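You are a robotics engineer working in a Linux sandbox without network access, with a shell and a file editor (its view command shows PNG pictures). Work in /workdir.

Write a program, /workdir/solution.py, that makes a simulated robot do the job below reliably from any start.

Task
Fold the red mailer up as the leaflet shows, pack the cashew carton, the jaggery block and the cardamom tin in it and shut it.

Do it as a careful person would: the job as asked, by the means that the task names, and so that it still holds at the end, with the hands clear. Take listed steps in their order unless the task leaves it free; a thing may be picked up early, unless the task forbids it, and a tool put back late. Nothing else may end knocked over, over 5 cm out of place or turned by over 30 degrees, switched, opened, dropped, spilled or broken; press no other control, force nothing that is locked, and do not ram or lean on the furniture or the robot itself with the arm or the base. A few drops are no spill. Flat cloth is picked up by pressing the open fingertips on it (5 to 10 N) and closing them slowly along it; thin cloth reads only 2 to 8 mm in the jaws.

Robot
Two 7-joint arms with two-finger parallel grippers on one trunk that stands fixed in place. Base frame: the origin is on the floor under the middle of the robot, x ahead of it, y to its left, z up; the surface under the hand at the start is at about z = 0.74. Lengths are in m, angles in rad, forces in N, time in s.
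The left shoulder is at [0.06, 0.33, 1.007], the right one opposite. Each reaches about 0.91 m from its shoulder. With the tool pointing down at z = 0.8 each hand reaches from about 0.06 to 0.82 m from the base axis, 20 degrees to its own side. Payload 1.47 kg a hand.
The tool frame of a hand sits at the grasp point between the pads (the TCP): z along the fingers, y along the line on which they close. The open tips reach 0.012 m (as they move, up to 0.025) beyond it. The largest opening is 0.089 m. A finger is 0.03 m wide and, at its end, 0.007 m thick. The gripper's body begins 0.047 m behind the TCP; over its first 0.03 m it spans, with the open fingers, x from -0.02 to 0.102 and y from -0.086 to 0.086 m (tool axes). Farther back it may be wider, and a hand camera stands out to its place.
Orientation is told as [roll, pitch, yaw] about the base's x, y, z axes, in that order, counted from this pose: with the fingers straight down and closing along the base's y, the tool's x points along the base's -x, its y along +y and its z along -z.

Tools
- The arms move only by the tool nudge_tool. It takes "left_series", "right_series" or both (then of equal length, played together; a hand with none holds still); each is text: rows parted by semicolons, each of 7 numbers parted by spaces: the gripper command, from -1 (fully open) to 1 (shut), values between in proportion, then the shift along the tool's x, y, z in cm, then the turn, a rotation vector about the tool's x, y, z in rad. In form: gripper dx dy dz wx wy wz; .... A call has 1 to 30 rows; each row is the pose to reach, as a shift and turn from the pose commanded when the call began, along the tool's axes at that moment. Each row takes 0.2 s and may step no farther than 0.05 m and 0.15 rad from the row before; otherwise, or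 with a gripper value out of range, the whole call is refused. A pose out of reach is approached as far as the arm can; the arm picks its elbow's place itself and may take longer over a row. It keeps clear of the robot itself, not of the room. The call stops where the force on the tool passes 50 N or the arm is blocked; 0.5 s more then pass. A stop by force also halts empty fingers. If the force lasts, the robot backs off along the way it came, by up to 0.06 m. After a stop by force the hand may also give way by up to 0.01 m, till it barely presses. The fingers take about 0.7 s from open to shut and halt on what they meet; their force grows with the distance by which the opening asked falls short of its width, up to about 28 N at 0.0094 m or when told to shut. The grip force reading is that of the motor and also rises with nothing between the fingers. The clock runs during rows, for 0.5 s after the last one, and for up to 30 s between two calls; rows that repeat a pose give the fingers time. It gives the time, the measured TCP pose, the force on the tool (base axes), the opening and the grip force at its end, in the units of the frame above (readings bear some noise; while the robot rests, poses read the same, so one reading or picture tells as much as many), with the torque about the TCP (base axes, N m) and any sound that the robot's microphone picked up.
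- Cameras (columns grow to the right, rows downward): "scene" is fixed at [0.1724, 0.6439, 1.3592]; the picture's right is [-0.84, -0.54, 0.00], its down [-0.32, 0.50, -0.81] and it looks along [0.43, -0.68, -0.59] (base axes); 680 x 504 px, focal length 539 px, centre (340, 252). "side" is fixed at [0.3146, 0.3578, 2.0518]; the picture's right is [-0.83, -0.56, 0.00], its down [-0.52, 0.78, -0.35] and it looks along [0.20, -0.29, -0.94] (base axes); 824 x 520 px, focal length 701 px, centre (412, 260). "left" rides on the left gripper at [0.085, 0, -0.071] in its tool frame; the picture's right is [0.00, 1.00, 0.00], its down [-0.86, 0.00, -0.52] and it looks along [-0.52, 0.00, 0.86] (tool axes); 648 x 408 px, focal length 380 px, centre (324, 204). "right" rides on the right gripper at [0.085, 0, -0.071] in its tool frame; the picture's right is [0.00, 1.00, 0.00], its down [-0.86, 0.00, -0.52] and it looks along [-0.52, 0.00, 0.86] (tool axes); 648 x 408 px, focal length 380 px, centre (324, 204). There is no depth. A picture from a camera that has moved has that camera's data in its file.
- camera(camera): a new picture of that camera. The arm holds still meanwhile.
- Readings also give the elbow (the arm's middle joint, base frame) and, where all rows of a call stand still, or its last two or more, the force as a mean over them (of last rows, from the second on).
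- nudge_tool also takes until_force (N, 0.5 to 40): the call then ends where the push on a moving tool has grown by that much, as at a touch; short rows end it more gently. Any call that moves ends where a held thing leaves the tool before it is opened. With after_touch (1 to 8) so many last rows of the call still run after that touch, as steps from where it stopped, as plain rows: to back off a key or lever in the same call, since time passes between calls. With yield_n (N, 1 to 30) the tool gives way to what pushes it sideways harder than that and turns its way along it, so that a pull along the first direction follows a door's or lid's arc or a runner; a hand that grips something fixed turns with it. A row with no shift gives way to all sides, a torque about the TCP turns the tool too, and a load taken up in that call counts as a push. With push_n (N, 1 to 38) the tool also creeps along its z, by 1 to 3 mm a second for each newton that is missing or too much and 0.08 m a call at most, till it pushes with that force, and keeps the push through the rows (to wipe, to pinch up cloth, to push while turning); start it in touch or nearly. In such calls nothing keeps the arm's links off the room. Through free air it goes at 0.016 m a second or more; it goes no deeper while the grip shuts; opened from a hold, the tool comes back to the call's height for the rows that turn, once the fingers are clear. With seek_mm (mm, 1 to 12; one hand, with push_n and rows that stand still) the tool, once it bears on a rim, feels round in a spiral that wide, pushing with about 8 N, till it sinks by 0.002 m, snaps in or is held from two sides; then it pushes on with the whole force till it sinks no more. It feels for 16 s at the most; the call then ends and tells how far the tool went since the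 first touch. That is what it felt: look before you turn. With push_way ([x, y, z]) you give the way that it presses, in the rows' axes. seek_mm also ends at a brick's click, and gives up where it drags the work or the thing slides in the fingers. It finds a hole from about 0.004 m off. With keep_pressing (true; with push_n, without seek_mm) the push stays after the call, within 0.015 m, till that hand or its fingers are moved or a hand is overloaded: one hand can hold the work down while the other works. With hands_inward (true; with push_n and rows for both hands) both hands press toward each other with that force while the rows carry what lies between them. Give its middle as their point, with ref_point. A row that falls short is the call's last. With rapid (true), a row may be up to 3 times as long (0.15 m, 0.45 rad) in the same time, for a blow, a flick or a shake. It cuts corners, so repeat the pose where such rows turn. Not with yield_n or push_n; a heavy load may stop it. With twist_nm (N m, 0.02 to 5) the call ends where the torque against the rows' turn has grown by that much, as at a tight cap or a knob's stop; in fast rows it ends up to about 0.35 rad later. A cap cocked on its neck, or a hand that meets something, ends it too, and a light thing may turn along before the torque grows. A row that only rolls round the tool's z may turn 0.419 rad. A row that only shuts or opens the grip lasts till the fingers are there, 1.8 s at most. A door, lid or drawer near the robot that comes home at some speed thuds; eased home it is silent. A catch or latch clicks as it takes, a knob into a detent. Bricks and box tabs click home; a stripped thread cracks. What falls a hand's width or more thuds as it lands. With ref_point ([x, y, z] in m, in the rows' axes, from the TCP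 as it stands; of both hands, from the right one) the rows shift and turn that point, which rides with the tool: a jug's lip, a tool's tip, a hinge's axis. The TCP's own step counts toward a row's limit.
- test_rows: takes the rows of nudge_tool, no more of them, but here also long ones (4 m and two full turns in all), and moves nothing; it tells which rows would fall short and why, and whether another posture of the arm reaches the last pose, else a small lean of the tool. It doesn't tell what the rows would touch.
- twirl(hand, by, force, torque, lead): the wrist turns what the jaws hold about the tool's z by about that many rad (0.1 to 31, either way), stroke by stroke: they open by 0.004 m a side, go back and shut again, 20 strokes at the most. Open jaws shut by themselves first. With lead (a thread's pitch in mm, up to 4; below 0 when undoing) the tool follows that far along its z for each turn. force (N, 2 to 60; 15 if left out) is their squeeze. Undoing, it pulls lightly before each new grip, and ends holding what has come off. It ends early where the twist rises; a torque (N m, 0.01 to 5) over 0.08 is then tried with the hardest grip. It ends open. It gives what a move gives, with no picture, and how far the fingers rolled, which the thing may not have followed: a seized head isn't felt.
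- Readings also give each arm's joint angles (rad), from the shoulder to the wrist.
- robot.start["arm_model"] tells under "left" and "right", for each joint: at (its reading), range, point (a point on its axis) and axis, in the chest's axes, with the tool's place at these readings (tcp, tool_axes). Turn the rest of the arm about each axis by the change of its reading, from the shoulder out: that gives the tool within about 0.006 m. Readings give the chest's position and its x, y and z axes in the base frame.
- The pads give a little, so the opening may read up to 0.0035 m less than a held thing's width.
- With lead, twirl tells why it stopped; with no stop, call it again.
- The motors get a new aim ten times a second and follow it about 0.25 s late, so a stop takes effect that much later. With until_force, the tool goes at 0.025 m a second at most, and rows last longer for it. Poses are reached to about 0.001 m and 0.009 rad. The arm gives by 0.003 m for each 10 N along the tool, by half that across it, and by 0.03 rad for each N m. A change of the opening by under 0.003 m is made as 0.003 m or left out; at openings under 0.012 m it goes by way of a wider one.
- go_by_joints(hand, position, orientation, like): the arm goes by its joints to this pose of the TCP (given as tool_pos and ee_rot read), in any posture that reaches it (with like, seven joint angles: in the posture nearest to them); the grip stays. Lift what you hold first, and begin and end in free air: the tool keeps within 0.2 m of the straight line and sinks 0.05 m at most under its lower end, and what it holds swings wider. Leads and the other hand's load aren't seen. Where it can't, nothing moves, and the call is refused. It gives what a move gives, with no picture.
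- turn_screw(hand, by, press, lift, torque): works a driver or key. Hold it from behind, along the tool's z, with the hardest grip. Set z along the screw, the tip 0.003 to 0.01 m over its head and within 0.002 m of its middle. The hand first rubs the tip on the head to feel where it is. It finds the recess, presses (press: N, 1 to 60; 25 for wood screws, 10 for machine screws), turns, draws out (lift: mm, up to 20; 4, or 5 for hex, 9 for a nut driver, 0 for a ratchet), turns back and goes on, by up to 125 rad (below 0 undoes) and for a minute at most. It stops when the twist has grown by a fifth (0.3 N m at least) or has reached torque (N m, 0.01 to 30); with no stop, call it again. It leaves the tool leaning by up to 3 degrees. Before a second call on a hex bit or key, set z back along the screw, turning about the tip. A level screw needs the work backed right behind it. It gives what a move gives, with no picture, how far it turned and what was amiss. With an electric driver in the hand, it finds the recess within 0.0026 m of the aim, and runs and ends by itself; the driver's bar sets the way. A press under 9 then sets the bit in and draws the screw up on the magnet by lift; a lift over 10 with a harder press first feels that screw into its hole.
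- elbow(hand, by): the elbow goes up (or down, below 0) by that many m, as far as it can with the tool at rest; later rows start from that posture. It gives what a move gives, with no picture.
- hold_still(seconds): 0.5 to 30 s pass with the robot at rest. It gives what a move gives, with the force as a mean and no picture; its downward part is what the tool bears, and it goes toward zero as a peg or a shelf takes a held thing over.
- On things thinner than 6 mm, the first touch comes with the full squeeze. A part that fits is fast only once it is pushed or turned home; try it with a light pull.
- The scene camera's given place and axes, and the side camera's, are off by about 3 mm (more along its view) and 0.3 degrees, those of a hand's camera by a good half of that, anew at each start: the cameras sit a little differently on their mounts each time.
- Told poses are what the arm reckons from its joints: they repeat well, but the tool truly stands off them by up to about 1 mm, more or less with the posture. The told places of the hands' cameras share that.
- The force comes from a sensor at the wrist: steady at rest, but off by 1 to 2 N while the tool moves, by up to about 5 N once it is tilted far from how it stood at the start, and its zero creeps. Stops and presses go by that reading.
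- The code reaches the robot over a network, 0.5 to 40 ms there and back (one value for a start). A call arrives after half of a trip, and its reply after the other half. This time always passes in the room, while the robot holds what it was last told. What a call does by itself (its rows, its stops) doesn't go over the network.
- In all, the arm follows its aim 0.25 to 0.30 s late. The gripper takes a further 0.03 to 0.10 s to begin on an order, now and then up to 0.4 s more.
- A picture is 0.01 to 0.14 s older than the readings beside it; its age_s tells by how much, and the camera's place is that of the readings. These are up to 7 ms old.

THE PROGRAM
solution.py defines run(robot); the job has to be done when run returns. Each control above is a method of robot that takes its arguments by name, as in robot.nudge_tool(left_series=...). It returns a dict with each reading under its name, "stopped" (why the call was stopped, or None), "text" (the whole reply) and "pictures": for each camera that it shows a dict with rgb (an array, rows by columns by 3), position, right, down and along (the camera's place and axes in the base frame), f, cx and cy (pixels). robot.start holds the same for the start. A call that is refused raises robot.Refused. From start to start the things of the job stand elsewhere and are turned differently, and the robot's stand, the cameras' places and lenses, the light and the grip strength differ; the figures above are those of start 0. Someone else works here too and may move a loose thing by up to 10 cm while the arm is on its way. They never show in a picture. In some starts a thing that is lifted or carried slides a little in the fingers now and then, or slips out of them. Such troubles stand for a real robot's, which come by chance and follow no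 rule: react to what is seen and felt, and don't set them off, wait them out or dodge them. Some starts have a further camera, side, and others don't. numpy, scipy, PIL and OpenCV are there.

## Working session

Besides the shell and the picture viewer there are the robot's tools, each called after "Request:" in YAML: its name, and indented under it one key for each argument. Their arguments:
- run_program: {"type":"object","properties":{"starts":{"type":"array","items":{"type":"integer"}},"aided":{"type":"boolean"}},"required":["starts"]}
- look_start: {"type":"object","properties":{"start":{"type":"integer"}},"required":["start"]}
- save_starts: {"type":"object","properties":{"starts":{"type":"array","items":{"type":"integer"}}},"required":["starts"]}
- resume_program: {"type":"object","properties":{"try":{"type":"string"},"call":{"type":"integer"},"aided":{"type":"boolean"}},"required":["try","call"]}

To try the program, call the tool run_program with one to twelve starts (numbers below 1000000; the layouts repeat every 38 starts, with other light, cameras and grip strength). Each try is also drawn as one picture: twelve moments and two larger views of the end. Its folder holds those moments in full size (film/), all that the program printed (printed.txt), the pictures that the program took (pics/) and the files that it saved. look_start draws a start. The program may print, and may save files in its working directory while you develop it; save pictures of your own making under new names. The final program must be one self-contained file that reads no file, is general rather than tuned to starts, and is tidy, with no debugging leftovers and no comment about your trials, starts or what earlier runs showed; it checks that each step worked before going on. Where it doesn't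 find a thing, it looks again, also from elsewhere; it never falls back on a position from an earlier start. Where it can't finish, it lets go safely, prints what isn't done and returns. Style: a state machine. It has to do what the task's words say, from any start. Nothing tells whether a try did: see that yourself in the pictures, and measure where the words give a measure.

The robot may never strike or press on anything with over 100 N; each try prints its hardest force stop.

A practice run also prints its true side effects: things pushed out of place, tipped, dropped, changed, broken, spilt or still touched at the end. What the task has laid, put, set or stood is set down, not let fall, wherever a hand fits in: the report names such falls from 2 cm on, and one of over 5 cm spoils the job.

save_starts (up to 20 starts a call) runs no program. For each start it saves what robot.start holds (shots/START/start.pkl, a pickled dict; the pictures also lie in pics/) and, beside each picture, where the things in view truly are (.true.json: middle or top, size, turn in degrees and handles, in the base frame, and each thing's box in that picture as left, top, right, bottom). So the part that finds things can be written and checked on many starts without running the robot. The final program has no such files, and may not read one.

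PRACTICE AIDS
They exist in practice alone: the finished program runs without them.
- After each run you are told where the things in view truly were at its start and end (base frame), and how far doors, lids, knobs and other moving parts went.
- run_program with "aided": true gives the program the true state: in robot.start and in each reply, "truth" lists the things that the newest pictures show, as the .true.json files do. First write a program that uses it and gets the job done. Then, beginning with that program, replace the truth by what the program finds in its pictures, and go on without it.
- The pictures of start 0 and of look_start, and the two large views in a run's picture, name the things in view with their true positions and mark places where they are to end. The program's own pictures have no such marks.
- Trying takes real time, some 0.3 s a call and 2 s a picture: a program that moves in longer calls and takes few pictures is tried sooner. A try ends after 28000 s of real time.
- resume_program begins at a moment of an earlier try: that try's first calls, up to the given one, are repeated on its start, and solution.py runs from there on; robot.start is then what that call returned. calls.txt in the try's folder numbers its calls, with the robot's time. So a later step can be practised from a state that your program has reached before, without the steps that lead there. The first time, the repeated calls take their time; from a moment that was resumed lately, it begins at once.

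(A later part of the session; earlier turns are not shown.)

```bash
cd /workdir && cat src/a_base.py src/b1_model.py src/c_hand.py
```

```text
"""Fold the red mailer as its leaflet shows, pack the three goods in it and shut it.

Lengths are in mm, angles in degrees and forces in N. The bench frame has x to the robot's
right, y away from it and z up from the table. The mailer's frame sits in the middle of its
base, with y toward the lid.
"""
import re
from collections import Counter, namedtuple

import cv2
import numpy as np
from numpy.linalg import norm
from scipy.spatial.transform import Rotation

TABLE_Z = 740.0
BENCH = np.array([[0.0, -1, 0], [1, 0, 0], [0, 0, 1]])  # base axes -> bench axes
TOOL_DOWN = np.diag([-1.0, 1, -1])
UP = np.array([0.0, 0, 1])
SHOULDER = np.array([0.06, 0.33, 1.007])  # the left one, in the base frame
WRIST = 248.0  # how far behind the TCP the wrist lies
REACH = 700.0  # from shoulder to wrist
FULL_GAP = 89.0
PAD_WIDTH, PAD_THICKNESS = 30.0, 6.5
CARD = 2.7


class Failed(Exception):
    """A step did not have its effect."""


def check(condition, complaint):
    if not condition:
        raise Failed(complaint)


def vec(*values):
    return np.array(values, float)


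def sin(degrees):
    return np.sin(np.radians(degrees))


def cos(degrees):
    return np.cos(np.radians(degrees))


def turned(x=0.0, y=0.0, z=0.0):
    """The matrix of a rotation vector in degrees."""
    return cv2.Rodrigues(np.radians(vec(x, y, z)))[0]


def steps(start, end, most):
    """Evenly spaced values after start and up to end, at most `most` apart."""
    return np.linspace(start, end, int(np.max(np.abs(np.subtract(end, start))) / most * 0.999) + 2)[1:]


def to_bench(point):
    return BENCH @ (np.array(point) * 1000) - TABLE_Z * UP


# ---------------------------------------------------------------- the mailer

HALF_DEPTH = 59.0  # from the middle of the base to the front and back creases
WALL = 68.0  # from a wall's foot to its top
SIDE = 90.0  # the middle of a finished side wall
STRIP = 93.3  # the foot of an outer side wall
LID, LID_SIDE = 115.2, 82.2

Panel = namedtuple('Panel', 'parent hinge way outline')  # way: where it extends from its crease


def both_sides(half):
    return half + [(-x, y) for x, y in half[::-1]]


def both_ends(half):
    return half + [(x, -y) for x, y in half[::-1]]


def blank():
    """The panels of the flat mailer, parents first."""
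    panels = {
        'base': Panel(None, (0, 0), (0, 1), both_sides([(93.3, -59), (93.3, 59)])),
        'front': Panel('base', (0, -59), (0, -1), both_sides([(90, -59), (90, -127), (12, -127), (3.5, -116.5)])),
        'back': Panel('base', (0, 59), (0, 1), both_sides([(90, 59), (90, 127)])),
        'lid': Panel('back', (0, 127), (0, 1), both_sides([(82.2, 127), (82.2, 242.2)])),
        'tuck': Panel('lid', (0, 242.2), (0, 1), both_sides([(77.5, 242.2), (77.5, 284), (71.6, 298.1), (57.5, 304)]))}
    ear = [(90, 62.5), (145, 62.5), (145, 110), (120, 123), (90, 124)]
    for side, sign in (('right', 1), ('left', -1)):
        for name, parent, hinge, outline in (
                ('front ear', 'front', 90, [(x, -y) for x, y in ear]),
                ('back ear', 'back', 90, ear),
                ('wing', 'lid', 82.2, [(82.2, 129.5), (100, 135), (120, 149), (141, 177), (141, 213), (82.2, 234.5)]),
                ('wall', 'base', 93.3, both_ends([(93.3, 60.5), (161.3, 60.5)])),
                ('top', f'{side} wall', 161.3, both_ends([(161.3, 57), (168.1, 57)])),
                ('inner', f'{side} top', 168.1, both_ends([(168.1, 56), (235, 54)]))):
            panels[f'{side} {name}'] = Panel(parent, (sign * hinge, 0), (sign, 0), [(sign * x, y) for x, y in outline])
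    return panels


PANELS = blank()


def along_outline(corners, spacing):
    corners = np.array(corners, float)
    return np.vstack([steps(a, b, spacing) for a, b in zip(corners, np.roll(corners, -1, 0))])


def placed(points, place):
    """Points of a thing's own plan, on the bench, when it stands at place (x, y, yaw)."""
    return np.array(points) @ turned(z=place[2])[:2, :2].T + place[:2]


class Mailer:
    """Where the mailer is believed to stand and how far its creases are folded."""

    def __init__(self):
        self.place = vec(0, 0, 0)
        self.folds = dict.fromkeys(PANELS, 0.0)

    @property
    def origin(self):
        return vec(*self.place[:2], 0)

    @property
    def yaw(self):
        return self.place[2]


def on_lid(tilt, along, inward=0.0):
    """The y and z of a point of the lid when it has come down by `tilt` from upright."""
    return (HALF_DEPTH - along * sin(tilt) - inward * cos(tilt),
            WALL + CARD / 2 + along * cos(tilt) - inward * sin(tilt))


def on_tuck(tilt, fold, along, outward=0.0):
    """The same for a point of the tuck flap."""
    y, z = on_lid(tilt, LID)
    return (y - along * sin(tilt + fold) + outward * cos(tilt + fold),
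            z + along * cos(tilt + fold) + outward * sin(tilt + fold))


# ---------------------------------------------------------------- the goods

Good = namedtuple('Good', 'size symmetry spot lean')  # spot: its place in the mailer; lean: of the hand there
GOODS = {'cashew carton': Good((75, 48, 21), 180, (-33, -2), 12),
         'jaggery block': Good((48, 48, 21), 90, (33, -23), 12),
         'cardamom tin': Good((47, 47, 20), 15, (33, 29.5), 25)}
BOARD = (120, 290, 8)


# ---------------------------------------------------------------- the hands

def overhang(gap):
    """How far the fingertips reach beyond the TCP."""
    return np.interp(gap, [0, 22, 33, 45, 56, 67, 78, 89], [24.5, 24.9, 24.4, 23.5, 21.8, 19.4, 16.3, 12.3])


def pose(x=0.0, y=0.0, z=0.0, roll=0.0, out=0.0, away=0.0, gap=0.0):
    """A hand's pose: the middle of its fingertips, its roll, its lean and its opening.

    At roll 0 the camera is on the robot's side, at 90 toward the other hand, at 180 on
    the far side and at 270 on the outside. The wrist leans by `out` and `away`.
    """
    return vec(x, y, z, roll, out, away, gap)


def station(roll, gap=0.0):
    """Beside the mailer, where a hand can turn freely."""
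    return pose(225, -40, 150, roll, gap=gap)


def opened(p, gap):
    return pose(*p[:6], gap)


def attitude(p):
    """The directions of a right hand's camera, closing line and fingers, as columns."""
    return turned(-p[5], p[4]) @ turned(z=-90 - p[3]) @ np.diag([1, -1, -1])


def drawn_back(p, distance):
    return p + pose(*-distance * attitude(p)[:, 2])


def dip(p):
    """How far the lowest corner of the fingertips lies under their middle."""
    return np.abs(attitude(p)[2, :2]) @ vec(PAD_WIDTH / 2, p[6] / 2 + PAD_THICKNESS)


class Hand:
    """One arm, moved in the mailer's frame, mirrored so that +x is always its own side."""

    def __init__(self, robot, name, mailer, readings):
        self.robot, self.name, self.mailer, self.readings = robot, name, mailer, readings
        self.sign = 1 if name == 'right' else -1
        self.shoulder = to_bench(SHOULDER * vec(1, -self.sign, 1))
        self.settle()
        self.gap = self.opening()
        self.pressing = self.pinching = self.loaded = False
        self.clicks = 0

    def measured(self):
        axes = Rotation.from_euler('xyz', self.readings[self.name + '_ee_rot']).as_matrix()
        return to_bench(self.readings[self.name + '_tool_pos']), BENCH @ axes @ TOOL_DOWN

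    def opening(self):
        return 1000 * self.readings[self.name + '_gripper_width']

    def frame(self):
        return turned(z=self.mailer.yaw) @ np.diag([self.sign, 1, 1])

    def local(self, point):
        return self.frame().T @ (point - self.mailer.origin)

    def force(self):
        return self.frame().T @ BENCH @ self.readings[self.name + '_wrist_force']

    def to_tool(self, p):
        axes = self.frame() @ attitude(p) @ np.diag([1, self.sign, 1])
        return self.mailer.origin + self.frame() @ p[:3] - axes[:, 2] * overhang(p[6]), axes

    def to_pose(self, tcp, axes, gap):
        camera, _, down = (self.frame().T @ axes).T
        lean = np.arctan2(np.hypot(*down[:2]), -down[2])
        out, away = np.degrees(-down[:2] / np.sinc(lean / np.pi))
        camera = turned(away, -out) @ camera
        least = self.sign * self.mailer.yaw - 45
        roll = (-90 - np.degrees(np.arctan2(camera[1], camera[0])) - least) % 360 + least
        return pose(*self.local(tcp + axes[:, 2] * overhang(gap)), roll, out, away, gap)

    def aim(self):
        """The pose last commanded."""
        return self.to_pose(self.tcp, self.axes, self.gap)

    def here(self):
        """The pose last measured."""
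        return self.to_pose(*self.measured(), self.gap)

    def settle(self):
        """Count further moves from the measured pose; for a hand that bears no load."""
        self.tcp, self.axes = self.measured()

    def reaches(self, p):
        tcp, axes = self.to_tool(p)
        return norm(tcp - WRIST * axes[:, 2] - self.shoulder) < REACH

    def leaned(self, p, way=None):
        """The pose p, leaning toward the shoulder, or that way, as much as the arm needs to reach it."""
        way = (self.local(self.shoulder) - p[:3])[:2] if way is None else way
        choices = [p + pose(out=way[0], away=way[1]) * lean / norm(way) for lean in range(31)]
        return next(filter(self.reaches, choices), choices[-1])

    def on_bench(self, x, y, z, roll=0.0, gap=0.0):
        """An upright pose given in the (mirrored) bench frame."""
        return pose(*self.local(vec(self.sign * x, y, z)), roll + self.sign * self.mailer.yaw, gap=gap)

    def rows(self, poses, step):
        rows, last = [], self.aim()
        for p in poses:
            change = p - last
            turn = np.degrees(Rotation.from_matrix(attitude(last).T @ attitude(last + change / 10)).magnitude()) * 10
            turn = max(turn, norm(change[3:6]))
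            count = int(max(norm(change[:3]) / step, turn / 7.8, abs(change[6]) / 30) * 0.999) + 1
            rows += [last + change * (i + 1) / count for i in range(count)]
            last = p
        return rows

    def series(self, rows):
        lines = []
        for row in rows:
            tcp, axes = self.to_tool(row)
            turn = Rotation.from_matrix(self.axes.T @ axes).as_rotvec()
            grip = np.clip(1 - 2 * row[6] / FULL_GAP, -1, 1)
            lines.append(' '.join(f'{v:.4f}' for v in (grip, *self.axes.T @ (tcp - self.tcp) / 10, *turn)))
        return '; '.join(lines)

    def move(self, *poses, **options):
        return drive({self: poses}, **options)

    def shift(self, x=0.0, y=0.0, z=0.0, **options):
        return self.move(self.aim() + pose(x, y, z), **options)

    def push(self, force, *poses):
        """Go through the poses while pushing with this force, and keep pushing afterwards."""
        way = self.axes.T @ self.frame() @ force
        self.move(*poses, push_n=float(norm(way)), push_way=(way / norm(way)).tolist(), keep_pressing=True)
        self.tcp = self.measured()[0] - self.frame() @ self.give(self.force())
        self.pressing = True

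    def give(self, force):
        """How far the command has to lead the tool for it to push with this force."""
        radial = self.frame().T @ (self.tcp - self.shoulder) * vec(1, 1, 0)
        radial /= norm(radial)
        return vec(0.64, 0.64, 0.5) * force + 0.27 * (radial * force[2] + UP * (radial @ force))

    def touch(self, depth, force=2.5):
        """Feel downward; tells whether something was met."""
        return self.shift(z=-depth, step=2.5, until_force=force)

    def wait(self, seconds):
        self.readings.update(self.robot.hold_still(seconds=seconds))

    def hold_down(self, p, force):
        """Press on the card that lies flat under p, and keep pressing."""
        self.move(pose(*p[:2], dip(p) + CARD + 4, *p[3:]), step=15)
        check(self.touch(12, 3) and self.here()[2] < dip(p) + CARD + 4, 'the hand does not rest on flat card')
        start, lead = self.aim(), pose(*self.give(-force * UP)[:2])
        self.push(-force * UP, *[start + lead * min(1, i / 6) for i in range(1, 9)])

    def let_up(self):
        self.move(self.here(), self.here() + pose(z=16), step=10)

    def pinch(self, p):
        """Take an upright wall between the fingers from above."""
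        self.move(opened(p, 40), p, p, p, step=15)
        self.pinching = True

    def release(self, distance=70):
        """Open a little and draw back along the fingers."""
        p = opened(self.aim(), min(self.opening() + 20, FULL_GAP))
        self.pinching = self.loaded = False
        self.move(p, p, drawn_back(p, distance), step=25)

    def carry(self, places):
        """Slide the mailer, which this hand pinches, through the places (x, y and yaw on the bench)."""
        grip, start, tools = self.aim(), self.mailer.place.copy(), []
        for place in places:
            self.mailer.place = place
            tools.append(self.to_tool(grip))
        self.mailer.place = start
        self.move(*[self.to_pose(*tool, 0) for tool in tools], step=15)
        self.mailer.place = places[-1]

    def rearrange(self, p):
        """Go to p by the joints, into the posture with the elbow up."""
        tcp, axes = self.to_tool(p)
        offset = tcp - self.shoulder
        bearing, far = np.arctan2(-self.sign * offset[0], offset[1]), (norm(offset[:2]) - 420) / 250
        twist = np.radians(p[3] - self.sign * self.mailer.yaw - 180) + bearing
        like = [bearing, 0.7 * far, 0, 2.1 - far, 0, 1.2, twist]
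        self.readings.update(self.robot.go_by_joints(
            hand=self.name, position=(BENCH.T @ (tcp + TABLE_Z * UP) / 1000).tolist(),
            orientation=Rotation.from_matrix(BENCH.T @ axes @ TOOL_DOWN).as_euler('xyz').tolist(),
            like=np.clip(like, -3, 3).tolist()))
        self.settle()

    def home(self):
        return self.on_bench(290, 380, 270, 180, self.gap)

    def untwist(self):
        """From above the work: leave a posture with the elbow down or the wrist turned over."""
        joints = self.readings[self.name + '_joint angles']
        if abs(joints[2]) > 1.4 or abs(joints[4]) > 2.3 or joints[5] < 0:
            self.rearrange(self.home())

    def park(self, roll, gap=0.0):
        """Go beside the mailer and turn to this roll there."""
        self.move(pose(*station(roll)[:3], *self.aim()[3:]))
        self.untwist()
        self.move(station(roll, gap))


def drive(paths, step=40.0, **options):
    """Lead each hand through its poses, all at once. Tells whether a touch (until_force) ended it."""
    rows = {hand: hand.rows(poses, step) for hand, poses in paths.items()}
    total = max(map(len, rows.values()))
    rows = {hand: path + path[-1:] * (total - len(path)) for hand, path in rows.items()}
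    first, begin = next(iter(paths)), 0
    while begin < total:
        end = min(total, begin + 30)
        while any(norm((row - path[begin])[3:6]) > 140 for path in rows.values() for row in path[begin:end]):
            end -= 1
        reply = first.robot.nudge_tool(
            **{hand.name + '_series': hand.series(path[begin:end]) for hand, path in rows.items()}, **options)
        first.readings.update(reply)
        stop = re.search(r'stopped in row (\d+).*', reply['text'])
        if stop:
            end = begin + int(stop[1])
        for hand, path in rows.items():
            (hand.tcp, hand.axes), hand.gap = hand.to_tool(path[end - 1]), path[end - 1][6]
            hand.clicks += ''.join(re.findall(r'heard:.*', reply['text'])).count('click')
            hand.pressing = False
            if reply['stopped']:
                hand.settle()
            elif hand.name + ' hand out of reach' in reply['text'] and 'push_n' not in options:
                short = norm(hand.here() - hand.aim())
                hand.settle()
                check(short < 10, f'the {hand.name} hand cannot get there')
        if reply['stopped']:
            if 'as much as was asked' in reply['text']:
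                return True
            check('left the tool' in reply['text'], f'a move was stopped: {reply["stopped"]}')
            check(not first.loaded, 'what the hand held slipped out')
            end = max(end - 1, begin + 1)
        begin = end
    for hand in paths:
        if not options and not hand.pinching and norm(hand.force()) < 1.2 and norm(hand.here() - hand.aim()) > 2:
            hand.settle()
    return False
```

```bash
cd /workdir && cat src/d_job.py
```

```text
# ---------------------------------------------------------------- folding moves

class Flap:
    """A panel as one hand folds it: by its far edge, `radius` from the crease at `hinge`.

    `way` is where the flat panel extends; `face` is how far ahead of and above the middle
    of the fingertips they meet the card.
    """

    def __init__(self, hand, hinge, way, radius, face, roll, out=0.0):
        self.hand, self.hinge, self.way, self.radius = hand, vec(*hinge, 0), vec(*way, 0), radius
        self.face, self.roll, self.out = face, roll, out

    def at(self, along, z):
        p = self.hand.leaned(pose(*(self.hinge + self.way * (along + self.face[0])), self.roll, self.out))
        return p + pose(z=max(z, dip(p) + 2))

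    def behind(self, angle):
        """The pose that pushes the panel to this angle."""
        depth, slack = np.interp(angle, [20, 90], [22, 11]), np.interp(angle, [20, 45], [3, 0])
        radius = self.radius - (np.interp(angle, [90, 130], [depth, max(depth, self.radius - 115)]) if angle > 90 else 0)
        height = CARD / 2 + radius * sin(angle) - (depth if angle <= 90 else CARD / 2 * cos(angle))
        return self.at(radius * cos(angle) + CARD / 2 * sin(angle) + slack, height - self.face[1])

    def arc(self, start, end, pace):
        """Poses that follow the edge from where the hand is, `pace` apart."""
        first = self.hand.aim()
        return [first + pose(*self.radius * (self.way * (cos(a) - cos(start)) + UP * (sin(a) - sin(start))))
                for a in steps(start, end, np.degrees(pace / self.radius))]

    def stroke(self, force, height, angle):
        """Push against the panel's edge, which lies this high, and lift it to this angle by friction."""
        hand, start = self.hand, np.degrees(np.arcsin(height / self.radius))
        along, z = self.radius * cos(start), max(height - 15, 0)
        hand.move(self.at(along + 14, z + 45), self.at(along + 8, z + 15))
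        hand.move(self.at(along + 8, z) + pose(z=3), step=10)
        check(height > 15 or hand.touch(11, 2), 'no table beside the edge')
        hand.shift(*-4 * self.way + UP * min(0.3, hand.give(-force * self.way)[2] - 0.5), step=5)
        hand.push(-force * self.way, *[hand.aim()] * 5)
        miss = (hand.here() - self.at(along, 0))[:3] @ self.way
        check(abs(miss) < 9 and hand.force() @ self.way > force / 2, 'the edge is not where it was seen')
        hand.push(-force * self.way, *self.arc(start, angle, 4))

    def pry(self, angle):
        """Lift the flat panel to this angle, stroke after stroke until the fingers still feel it there."""
        for attempt in range(5):
            self.stroke(13, min(attempt, 1) * 5, angle)
            if self.hand.force() @ self.way > 1.6:
                return
            self.leave(angle)
        raise Failed('the edge keeps slipping off the fingers')

    def leave(self, angle):
        self.hand.shift(*self.way * (24 + self.radius * (1 - cos(angle))))
        self.hand.settle()

    def crease(self, start, end, seconds):
        """Bend the panel well past upright and hold it there, so that it springs back less."""
        self.hand.move(*map(self.behind, [start, *steps(start, end, 6)]))
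        self.hand.wait(seconds)
        self.hand.move(*map(self.behind, steps(end, 55, 9)))


def behind_ear(end, angle):
    """The pose that pushes the front (end -1) or back (end 1) ear to this angle."""
    along, height, wall = 38, 24, 80
    return pose(SIDE + along * cos(angle) + CARD / 2 * sin(angle) + 12.7,
                end * (HALF_DEPTH + height * cos(wall) - along * sin(angle) * sin(wall) + 9 * cos(angle)),
                height * sin(wall) + along * sin(angle) * cos(wall) - 6.6,
                270, 32, -np.interp(angle, [10, 60], [0, 18]) * (end > 0))


def at_wall(x, z, gap):
    """Over a side wall, leaning so that the palm can press on its top."""
    return pose(x, 14, z, away=-20, gap=gap)


def astride_wall(angle):
    """One finger backs the outer wall; the other rolls the inner wall over to this angle from flat."""
    along = np.interp(angle, [100, 180, 220, 245], [28, 42, 50, 62])
    top = 45 + angle / 2
    inner = STRIP + 6.8 * cos(top) + along * cos(angle) + CARD / 2 * sin(angle)
    inner += np.interp(angle, [170, 190], [PAD_THICKNESS, 0])
    outer = np.interp(angle, [100, 180, 195, 215, 240], [160, 125, 118, 100, 98])
    z = WALL + CARD / 2 + 6.8 * sin(top) + along * sin(angle) - CARD / 2 * cos(angle)
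    return at_wall((inner + outer) / 2, z + 4, outer - inner)


def holding_wing(fold, tilt, gap=0.0):
    return pose(LID_SIDE + 42 * cos(fold), *on_lid(tilt, 72, 42 * sin(fold)),
                90 + fold, 15 * cos(fold), -15 * sin(fold) - tilt, gap)


def holding_tuck(tilt, fold, gap=0.0):
    return pose(52, *on_tuck(tilt, fold, 44), 270 - tilt - fold, 90, 0, gap)


def astride_tuck(tilt, fold, along, lean):
    """One fingertip is on the tuck flap, that far along it, and the other one on the lid."""
    tip = vec(*on_tuck(tilt, fold, along, CARD / 2))
    across, normal = vec(cos(lean), sin(lean)), vec(cos(tilt), sin(tilt))
    gap = np.clip((on_lid(tilt, 0, -CARD / 2) - tip) @ normal / (across @ normal), 30 if fold > 90 else 55, 85)
    return pose(5, *tip + across * gap / 2 + (0, 2.6), 90, 10, -lean, gap)


def finished(side):
    """The folds of a finished side wall."""
    return {f'{side} {name}': 90 for name in ('wall', 'top', 'inner', 'front ear', 'back ear')}


SIDE_VIEW = pose(125, -15, 150, 270, 25)
BACK_VIEW = pose(170, 70, 190, 270, 15)
FRONT_VIEW = pose(100, -70, 200, 0, 0, -8)
WALL_GRIP = pose(SIDE, -8, 36, away=-5)
FLAT_PLAN = np.vstack([along_outline(panel.outline, 20) for panel in PANELS.values()])


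# ---------------------------------------------------------------- the job

class Job:
    """The state machine: each state does one step, checks it and names the next state."""

    TRIES = 3
    UNDONE = {'pack': 'the goods are not all packed and the mailer is not shut',
              'fold_lid': 'the mailer is not shut', 'shut_lid': 'the mailer is not shut'}

    def __init__(self, robot):
        self.robot, self.mailer = robot, Mailer()
        self.eyes = Eyes(robot, self.mailer)
        readings = dict(robot.start)
        self.hands = self.left, self.right = [Hand(robot, name, self.mailer, readings) for name in ('left', 'right')]
        self.goods, self.board, self.packed = {}, None, []
        self.failures = Counter()

    def run(self, state='survey'):
        troubled = False
        while state != 'done':
            try:
                if troubled and state != 'survey':
                    self.take_stock()
                state, troubled = getattr(self, state)(), False
            except (Failed, self.robot.Refused) as trouble:
                print(f'{state}: {trouble}')
                self.failures[state] += 1
                troubled = True
                self.let_go()
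                if self.failures[state] >= self.TRIES:
                    print('Not done:', self.UNDONE.get(state, 'the mailer is not folded, packed or shut'))
                    return
        print('The mailer is folded, packed and shut.')

    def let_go(self):
        """Take both hands off the work and put them beside it."""
        for hand in self.hands[::-1]:
            try:
                if hand.pressing:
                    hand.let_up()
                hand.settle()
                hand.release(45)
                p = hand.aim()
                hand.move(hand.leaned(pose(*p[:2], max(p[2], 150), *p[3:])), step=20)
                hand.move(hand.leaned(pose(*station(0)[:3], *p[3:])))
            except (Failed, self.robot.Refused) as trouble:
                print(f'letting go: {trouble}')

    def take_stock(self):
        """After a trouble, look at the mailer from afar and from both sides."""
        for hand in self.hands:
            hand.rearrange(hand.home())
        self.look('scene side')
        x, y, _ = self.mailer.place
        drive({hand: [hand.leaned(hand.on_bench(hand.sign * x + 130, y - 20, 290, 270))] for hand in self.hands})
        self.look('left right')

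    def look(self, cameras, folds=None):
        """Measure the mailer anew, expecting these folds. Returns how far it had moved."""
        before = self.mailer.place
        self.eyes.find_mailer(cameras.split(), folds or {})
        return norm((self.mailer.place - before) * (1, 1, 2))

    def clear_path(self, plan, room, depth, yaw, most_right):
        """A way for the mailer's plan to a place that leaves `room` free of the goods board."""
        def clearance(points, place):
            return -max(cv2.pointPolygonTest(self.board, tuple(p), True) for p in placed(points, place))

        start = self.mailer.place
        least = min(12, clearance(plan, start) - 2)
        for x in np.arange(most_right, -400, -10):
            goal = vec(x, depth, yaw)
            for bulge in (0, 30, 60, 90) if clearance(room, goal) > 12 else ():
                path = [start + (goal - start) * t - vec(bulge * sin(180 * t), 0, 0) for t in steps(0, 1, 0.1)]
                if all(clearance(plan, place) > least for place in path):
                    return path
        raise Failed('no room for the mailer beside the goods')

    def survey(self):
        for hand in self.hands:
            hand.rearrange(hand.on_bench(*vec(200, 390, 290) + self.failures['survey'] * vec(-40, 50, 20), gap=hand.gap))
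        self.eyes.find_blank()
        self.goods, self.board = self.eyes.find_goods()
        return 'raise_front'

    def raise_front(self):
        x, y, yaw = self.mailer.place
        faces_right = yaw > 0.6 * np.degrees(np.arctan2(-x, y))
        folder, holder = self.hands[::-1] if faces_right else self.hands
        edge = Flap(folder, (-27, -HALF_DEPTH), (0, -1), WALL, (15, 0), 180)
        spot = pose(60, 22, 10, 180, 28)
        for _ in range(3):
            drive({holder: [holder.leaned(spot) + pose(50, 30, 90)], folder: [edge.at(WALL + 14, 130)]})
            if self.look('left right scene') < 15:
                break
        holder.move(holder.leaned(spot) + pose(z=25))
        holder.hold_down(holder.leaned(spot), 38)
        check(self.look(folder.name + ' scene') < 15, 'the mailer has moved')
        if self.mailer.folds['front'] < 16:
            edge.pry(50)
            edge.leave(50)
        wall = Flap(folder, (55, -HALF_DEPTH), (0, -1), WALL, (15, 0), 180)
        folder.move(wall.at(WALL + 8, 45), wall.at(WALL + 8, 4), step=20)
        wall.crease(20, 140, 8 + 8 * self.failures['raise_front'])
        folder.move(folder.leaned(pose(55, -100, 110, 180)), folder.leaned(pose(70, -10, 210, 180)))
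        holder.let_up()
        holder.move(holder.leaned(pose(170, 60, 170, 180, 10)))
        self.look('left right', {'front': 78})
        check(self.mailer.folds['front'] > 62, 'the front wall does not stay up')
        return 'square_up'

    def square_up(self):
        """Slide the mailer by its front wall to where both hands can work on it."""
        hand, place = self.left, self.mailer.place
        depth = max(np.clip(place[1], 480, 510), placed(FLAT_PLAN, place)[:, 1].min() + 55)
        room = np.vstack([FLAT_PLAN, [(275, -20), (275, 0), (275, 20)]])
        path = self.clear_path(FLAT_PLAN, room, depth, 0, -110)
        grip = pose(25, -HALF_DEPTH, 35, 90)
        self.right.untwist()
        self.right.move(self.right.on_bench(190, 470, 200, 90))
        hand.untwist()
        hand.move(grip + pose(0, -9, 60, gap=60))
        hand.move(grip + pose(0, -9, gap=60), step=20)
        hand.pinch(grip)
        check(1.5 < hand.opening() < 6, 'the front wall is not between the fingers')
        hand.carry(path)
        hand.release(75)
        return 'raise_back'

    def raise_back(self):
        """The back wall is lifted by the far edge of a lid wing, which gives the longest lever."""
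        left, right = self.hands
        folds = self.mailer.folds
        edge = Flap(left, (108, HALF_DEPTH), (0, 1), 167, (PAD_THICKNESS, 0), 290)
        left.park(270)
        drive({left: [BACK_VIEW], right: [pose(110, 0, 130, 90, 22, gap=30)]})
        self.look('left right scene')
        self.hold_base(right, 90, 28)
        for attempt in range(6):
            height = max(WALL * sin(folds['back']) + 99 * sin(folds['back'] + folds['lid']), 0)
            if height > 52:
                break
            check(attempt < 5, 'the back wall does not come off the table')
            left.move(edge.at(185, 120))
            edge.stroke(8.5, height, 42)
            if height > 7:
                left.move(*[p + pose(z=-4, roll=-12, out=8) * min(1, i / 4) for i, p in enumerate(edge.arc(42, 80, 10), 1)])
                left.move(edge.at(120, 130))
            left.move(edge.at(185, 110), BACK_VIEW)
            self.look('left scene', {'back': 24 if height > 7 else 8, 'lid': 2})
        right.let_up()
        drive({right: [pose(152, -5, 45, 90, 40), pose(152, -8, 30, 180, 45)],
               left: [edge.at(150, 150), edge.at(185, 110), edge.at(185, 60)]})
        right.hold_down(pose(150, -15, 0, 180, 45), 20)
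        Flap(left, (106, HALF_DEPTH), (0, 1), 169, (11.5, 8), 278, 8).crease(20, 145, 8 + 8 * self.failures['raise_back'])
        right.let_up()
        drive({right: [pose(160, -10, 110, 180, 45)], left: [pose(200, 160, 140, 270), pose(200, 0, 150, 270, 25), SIDE_VIEW]})
        self.look('left scene', {'back': 73, 'lid': 8})
        check(folds['back'] > 60, 'the back wall does not stay up')
        return 'fold_left_ears'

    def hold_base(self, hand, roll, force):
        spot = hand.leaned(pose(25, -3, 10, roll, 22, gap=30), (1, 0))
        hand.move(spot + pose(z=85), spot + pose(z=25), step=30)
        hand.settle()
        hand.hold_down(spot, force)

    def fold_ears(self, hand):
        """Bend both ears of this side in until they stay there; the other hand holds the base."""
        ears = {f'{hand.name} back ear': 1, f'{hand.name} front ear': -1}
        for seconds in (4, 10):
            for end in [end for name, end in ears.items() if self.mailer.folds[name] < 72]:
                start = behind_ear(end, 0)
                hand.move(pose(200, 0, 110, 270, 32), start + pose(55, 25 * end, 60), start + pose(10, 22 * end),
                          *[behind_ear(end, angle) for angle in np.linspace(0, 158, 12)])
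                hand.wait(seconds)
                hand.move(*[behind_ear(end, angle) for angle in (125, 92, 60)], behind_ear(end, 60) + pose(50, 0, 70))
            hand.move(SIDE_VIEW)
            self.look('left right', dict.fromkeys(ears, 86))
            if all(self.mailer.folds[name] >= 72 for name in ears):
                return
        raise Failed('an ear does not stay in')

    def fold_left_ears(self):
        self.left.park(270)
        self.right.park(90)
        self.hold_base(self.right, 90, 18)
        self.fold_ears(self.left)
        self.right.let_up()
        self.right.move(pose(25, -3, 100, 90, 22))
        return 'fold_right_ears'

    def fold_right_ears(self):
        self.right.park(270)
        self.left.park(270)
        self.hold_base(self.left, 270, 36)
        self.fold_ears(self.right)
        return 'raise_right_wall'

    def raise_strip(self, hand):
        """Pry the inner wall off the table, pinch it and haul the outer wall up by it."""
        def hauling(angle, gap=0.0):
            return pose(94 + 74 * cos(angle), -8, 30 + 71 * sin(angle), away=-angle / 18, gap=gap)

        folds = self.mailer.folds
        wall, top, inner = (f'{hand.name} {name}' for name in ('wall', 'top', 'inner'))
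        if folds[wall] > 25:
            return
        if folds[top] + folds[inner] < 35:
            edge = Flap(hand, (163, 0), (1, 0), 72, (15, 0), 90)
            hand.park(90)
            edge.pry(45)
            hand.move(pose(200, 0, 50, 90), pose(162, 0, 50, 90), step=12)
            hand.move(pose(240, 0, 50, 90), pose(240, 0, 85, 90))
        else:
            hand.park(0)
        hand.move(pose(192, -8, 85, gap=85))
        hand.move(pose(192, -8, 7, gap=85), pose(186, -8, 7, gap=82), pose(177, -8, 26, gap=60),
                  hauling(0, 20), hauling(0), hauling(0), step=20)
        check(1.5 < hand.opening() < 8, 'the inner wall is not between the fingers')
        hand.move(*map(hauling, steps(0, 82, 8)))
        hand.move(hauling(82, 40), hauling(55, 60), hauling(55, 60) + pose(z=55), pose(190, -60, 170))

    def roll_wall(self, hand, halfway=lambda: None):
        """Roll the inner wall over the ears and squeeze it until its tabs click into their slots."""
        hand.move(at_wall(250, 140, 65) + pose(roll=15), at_wall(250, 59, 65) + pose(roll=15), at_wall(170, 84, 65),
                  *map(astride_wall, np.linspace(100, 200, 11)))
        halfway()
        hand.clicks = 0
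        hand.move(*map(astride_wall, steps(200, 245, 4.5)))
        hand.pinching = True
        for gap in (30, 21, 9, 0):
            hand.move(*[at_wall(95.3 - max(gap + 2, 10.5) / 2, 15, gap)] * 2, step=2)
        self.press_tabs(hand)
        p = at_wall(SIDE, 18, 36) if hand.clicks >= 2 else at_wall(SIDE - 15, 18, 71)
        hand.pinching = False
        hand.move(at_wall(SIDE, 18, 13), step=5)
        hand.move(p, p, p + pose(0, -20, 85), step=25)
        check(hand.clicks >= 2, f'the tabs of the {hand.name} wall did not click home')

    def press_tabs(self, hand):
        """The palm presses on the wall while the fingers work its foot to and fro over the slots."""
        lead = 0
        for force, gap in [(15, 0), (30, 0), (32, 0), (32, 13), (20, 13), (32, 13), (32, 0), (20, 0), (36, 0)] * 2:
            if hand.clicks >= 2:
                return
            lead = np.clip(lead + 1.3 * (force - hand.force()[2]), 0, 60)
            hand.move(*[at_wall(SIDE, 15, gap) + pose(*hand.give(-lead * UP) * vec(0.7, 0.6, 1))] * 2, step=2)

    def raise_right_wall(self):
        if not self.left.pressing:
            self.hold_base(self.left, 270, 36)
        self.raise_strip(self.right)
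        self.left.let_up()
        self.left.move(pose(20, -3, 110, 270, 22), pose(0, -10, 170, 270, 10))
        self.look('left right', {'right wall': 37, 'right top': 20, 'right inner': 10})
        check(self.mailer.folds['right wall'] > 25, 'the right wall did not come up')
        return 'close_right_wall'

    def close_right_wall(self):
        """The left hand draws the left ears down, which stands both end walls up, while the right one rolls."""
        hand = self.left

        def draw(gap, depth, force):
            hand.move(opened(hand.aim(), gap) - pose(z=depth), step=1)
            hand.push(-force * UP, *[hand.aim()] * 4)

        self.right.park(15, 65)
        hand.move(pose(SIDE, 0, 150, 270, gap=72), pose(SIDE, 0, 95, 270, gap=72))
        hand.move(pose(SIDE, 0, 78, 270, gap=72), step=10)
        check(hand.touch(15, 3), 'the fingers did not meet the ears')
        draw(72, 0, 9)
        draw(48, 4, 7)
        self.roll_wall(self.right, lambda: draw(26, 6, 9))
        self.right.move(FRONT_VIEW + pose(60))
        hand.let_up()
        hand.move(pose(SIDE, 0, 130, 270), SIDE_VIEW)
        return 'slide_over'

    def hold_right_wall(self):
        hand = self.right
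        grip = hand.leaned(WALL_GRIP, (0, -1))
        hand.move(opened(grip, 40) + pose(z=64))
        hand.settle()
        hand.pinch(grip)
        check(7 < hand.opening() < 13, 'the right wall is not between the fingers')

    def slide_over(self):
        """Use the room that the right side has left, and go on holding the mailer by that wall."""
        self.look('left right', {'front': 87, 'back': 87, **finished('right')})
        check(self.mailer.folds['right wall'] > 82, 'the right wall has sprung open')
        plan = along_outline([(-235, -60), (95, -60), (95, 60), (-235, 60)], 20)
        room = along_outline([(0, -60), (215, -60), (215, 125), (0, 125)], 20)
        path = self.clear_path(plan, room, self.mailer.place[1], 4, -80)
        self.left.park(180)
        self.hold_right_wall()
        self.right.carry(path)
        return 'raise_left_wall'

    def raise_left_wall(self):
        if not self.right.pinching:
            self.hold_right_wall()
        self.raise_strip(self.left)
        self.look('left right', {'left wall': 37, 'left top': 20, 'left inner': 10})
        check(self.mailer.folds['left wall'] > 25, 'the left wall did not come up')
        self.roll_wall(self.left)
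        self.right.release()
        drive({hand: [FRONT_VIEW] for hand in self.hands})
        self.look('left right', {'front': 89, 'back': 89, **finished('left')})
        check(self.mailer.folds['left wall'] > 82, 'the left wall has sprung open')
        return 'pack'

    def grasp_for(self, name):
        """How to take one of the goods, and whether it can go into the mailer in that grip."""
        hand, good = self.right, GOODS[name]
        *centre, yaw = self.goods[name]
        tip = hand.local(vec(*centre))
        rolls = (self.mailer.yaw - yaw + 90) % good.symmetry + np.arange(-180, 270, good.symmetry)
        rolls = rolls[(rolls > -8) & (rolls < 262)]

        def leaning(roll, lean):
            return pose(*tip, roll, -lean * sin(roll), -lean * cos(roll), FULL_GAP)

        if hand.reaches(leaning(rolls[0], good.lean)):
            return leaning(rolls[0], good.lean), True
        choices = [leaning(roll, sign * lean) for lean in range(0, 46, 3) for roll in rolls for sign in (1, -1)]
        grasp = next(filter(hand.reaches, choices), None)
        check(grasp is not None, f'the {name} is out of reach')
        return grasp, False

    def pick(self, name):
        hand = self.right
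        for _ in range(4):
            grasp, _ = self.grasp_for(name)
            hand.move(drawn_back(grasp, 80))
            before, self.goods[name] = self.goods[name], self.eyes.find_good(name, self.goods[name])
            if norm((self.goods[name] - before)[:2]) < 15 and abs(self.grasp_for(name)[0][3] - grasp[3]) < 20:
                break
        grasp, final = self.grasp_for(name)
        hand.move(drawn_back(grasp, 40), drawn_back(grasp, 22), step=20)
        check(not hand.move(grasp, step=5, until_force=6), f'the fingers landed on the {name}')
        hand.move(*[opened(grasp, GOODS[name].size[1] - 5)] * 3)
        check(abs(hand.opening() - GOODS[name].size[1] + 0.5) < 3, f'the {name} is not between the fingers')
        hand.loaded = True
        return final

    def set_down(self, p):
        hand = self.right
        hand.move(p + pose(z=26), step=15)
        hand.move(p, step=5, until_force=4)
        hand.loaded = False
        p = opened(hand.here(), p[6] + 13) + pose(z=1)
        hand.move(p, p)
        hand.move(drawn_back(p, 100), step=20)

    def pack(self):
        hand = self.right
        name = next((name for name in GOODS if name not in self.packed), None)
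        if name is None:
            return 'fold_lid'
        good = GOODS[name]
        hand.park(min(hand.aim()[3], 90), FULL_GAP)
        self.left.park(270)
        self.left.move(pose(190, -15, 170, 270, 30))
        if not self.pick(name):
            start = hand.aim()
            goal = pose(*hand.local(self.free_spot(name)), *start[3:])
            hand.move(start + pose(z=35), goal + pose(z=35), step=25)
            self.set_down(goal)
            self.goods[name][:3] = self.free_spot(name)
            check(self.grasp_for(name)[1], f'the {name} lies too far away')
            self.pick(name)
        hand.move(hand.aim() + pose(z=90), pose(205, -40, 105, 0, 0, -good.lean, hand.gap), step=30)
        self.look('left scene')
        spot = pose(*good.spot, CARD + good.size[2] / 2 + 3, 0, -good.spot[0] / 4, -good.lean, hand.gap)
        above = pose(spot[0] * 0.7, min(spot[1], -10), 102, *spot[3:])
        hand.move(above, step=30)
        self.set_down(spot)
        self.packed.append(name)
        return 'pack'

    def free_spot(self, name):
        """The place on the goods board that is nearest to the right arm and clear of the other goods."""
        ends = (self.board[[0, 2]] + self.board[[1, 3]]) / 2
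        others = [place[:2] for other, place in self.goods.items() if other != name and other not in self.packed]
        spots = [spot for spot in np.linspace(*ends, 15)[2:-2] if all(norm(spot - other) > 88 for other in others)]
        check(spots, 'no free place on the goods board')
        return vec(*min(spots, key=lambda spot: norm(spot - self.right.shoulder[:2])), BOARD[2] + GOODS[name].size[2] / 2)

    def fold_lid(self):
        """Both hands fold the wings and bring the lid down until they are inside; then the tuck flap is creased."""
        left, right = self.hands

        def both(*poses, **options):
            drive(dict.fromkeys(self.hands, poses), **options)

        def off_wing(hand):
            p = holding_wing(92, 45, 20)
            hand.move(p, p, drawn_back(p, 38), drawn_back(p, 38) + pose(65, 0, 20), pose(160, -45, 160, 180, 0, -5))

        for hand in self.hands:
            hand.park(90, 60)
        both(holding_wing(0, 0, 60) + pose(50, -12, 30))
        both(holding_wing(0, 0, 60) + pose(0, -12), *[holding_wing(0, 0)] * 3, step=20)
        check(all(1.5 < hand.opening() < 6 for hand in self.hands), 'a wing is not between the fingers')
        both(*[holding_wing(fold, 0) + pose(0, 60 * fold / 97) for fold in steps(0, 97, 6.5)])
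        self.mailer.place = vec(*placed((0, 60), self.mailer.place), self.mailer.yaw)
        both(*[holding_wing(97, tilt) for tilt in steps(0, 45, 5)])
        check(all(norm(hand.force()) < 9 for hand in self.hands), 'a wing is caught on its wall')
        off_wing(right)
        right.move(drawn_back(holding_tuck(45, 0, 50), 70))
        right.move(holding_tuck(45, 0, 50), *[holding_tuck(45, 0)] * 3, step=25)
        check(1.5 < right.opening() < 6, 'the tuck flap is not between the fingers')
        off_wing(left)
        self.back_up_mailer()
        right.move(*[holding_tuck(*angles) for angles in [*steps((45, 0), (55, 30), 6), *steps((55, 30), (52, 98), 7)]])
        right.wait(4)
        right.move(*[holding_tuck(*angles) for angles in steps((52, 98), (38, 58), 6)])
        right.release(60)
        right.move(pose(110, -25, 205, 130, 45, 0, 55))
        return 'shut_lid'

    def back_up_mailer(self):
        """Set the left fingers behind the back wall, so that the mailer cannot slide away."""
        stop = pose(0, HALF_DEPTH + 15.5, 45, 180, 42, 20)
        self.left.move(pose(165, 0, 140, 180), pose(150, 110, 100, 180, 30, 20), stop + pose(0, 25))
        self.left.move(stop, step=6)

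    def shut_lid(self):
        hand = self.right
        stages = [(33, 30, 50, 0), (39, 70, 48, 0), (44, 95, 42, 6), (50, 112, 38, 12), (60, 117, 33, 15), (72, 110, 17, 15)]
        hand.move(astride_tuck(*stages[0]) + pose(z=10))
        hand.settle()
        hand.move(*[astride_tuck(*stage) for a, b in zip(stages, stages[1:]) for stage in np.linspace(a, b, 5)[1:]])
        p = opened(hand.aim(), hand.gap + 8) + pose(0, -2)
        hand.move(p, p + pose(z=65), pose(0, -30, 150, 90, 10))
        hand.move(pose(0, -35, 92, 90, 10), step=15)
        hand.touch(30, 16)
        hand.shift(z=80)
        drive({hand: [FRONT_VIEW], self.left: [self.left.aim() + pose(40, 30, 50), pose(170, 40, 170, 200, 20), SIDE_VIEW]})
        self.look('left right scene', {'lid': 90, 'tuck': 90, 'left wing': 89, 'right wing': 89})
        check(self.mailer.folds['lid'] > 87, 'the lid is not down')
        return 'done'


def run(robot):
    Job(robot).run()
```

```bash
cd /workdir && cat dev/mk.py dev/ed.py dev/lg.sh; ls src dev; cat src/*true* src/*dev* 2>/dev/null | head -220
```

```text
# usage: mk.py [final] [true] [stop=STATE] [from=runs/NNN/stateN.pkl]
import sys,os,re,glob
os.chdir('/workdir')
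A=dict((a.split('=')+[1])[:2] for a in sys.argv[1:])
src=''.join(open(f).read() for f in sorted(glob.glob('src/*.py')))
out=src
if 'final' not in A:
    kept=open(A['from'],'rb').read() if 'from' in A else None
    n0=int(re.findall(r'state(\d+)',A['from'])[0]) if kept else 0
    n0=int(A.get('n0',n0))
    out+=f"\nN0={n0}; TRUE={'true' in A}; STOP={A.get('stop')!r}; KEPT={kept!r}\nSOURCE={' '.join(re.findall('''return '[a-z_]+' '''.strip(),src))!r}\n"+open('dev/aid.py').read()+(open(A['exp']).read() if 'exp' in A else '')
open('solution.py','w').write(out); compile(out,'s','exec'); print(len(src.splitlines()),'lines')
def sub(f,a,b,n=1):
    f='/workdir/src/'+f if '/' not in f else f
    s=open(f).read(); assert s.count(a)>=1,('missing',a); assert n==0 or s.count(a)==n,(a,s.count(a)); open(f,'w').write(s.replace(a,b))
def between(f,a,z,b):
    f='/workdir/src/'+f if '/' not in f else f
    s=open(f).read(); assert s.count(a)==1,(a,s.count(a)); i=s.index(a); j=s.index(z,i+len(a)); open(f,'w').write(s[:i]+b+s[j:])
#!/bin/bash
# lg.sh RUN START from to [width]
grep -v "^\[[0-9]*\] [0-9]*s find_" /workdir/runs/$1_start$2/log.txt | awk -v a=$3 -v b=$4 '{ if (match($0,/^\[[0-9]+\]/)) n=substr($0,2,RLENGTH-2)+0; if (n>=a && n<=b) print }' | sed -e "$([ -z "$Q" ] && echo 's/ q\[[^]]*\]//g' || echo 's/zzz//')" -e 's/ m\[0 0 0\]//' -e 's/out of reach, approached as far as the arm can/OOR/' -e 's/ (1 is at the shoulder)//' | cut -c1-${5:-260}
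dev:
aid.py
am.pkl
blank.png
comp.py
e1.py
e10.py
e11.py
e2.py
e3.py
e4.py
e5.py
e6.py
e7.py
e8.py
e9.py
ed.py
fake.py
geo.py
ik.py
ik2.py
lg.sh
lib0.py
mk.py
mk.sh
mont.py
old_a.py
old_aid.py
old_c.py
rect.py
st.py
summ.py
top.py
x1.py
x2.py

src:
a_base.py
b1_model.py
c_hand.py
d_job.py
```

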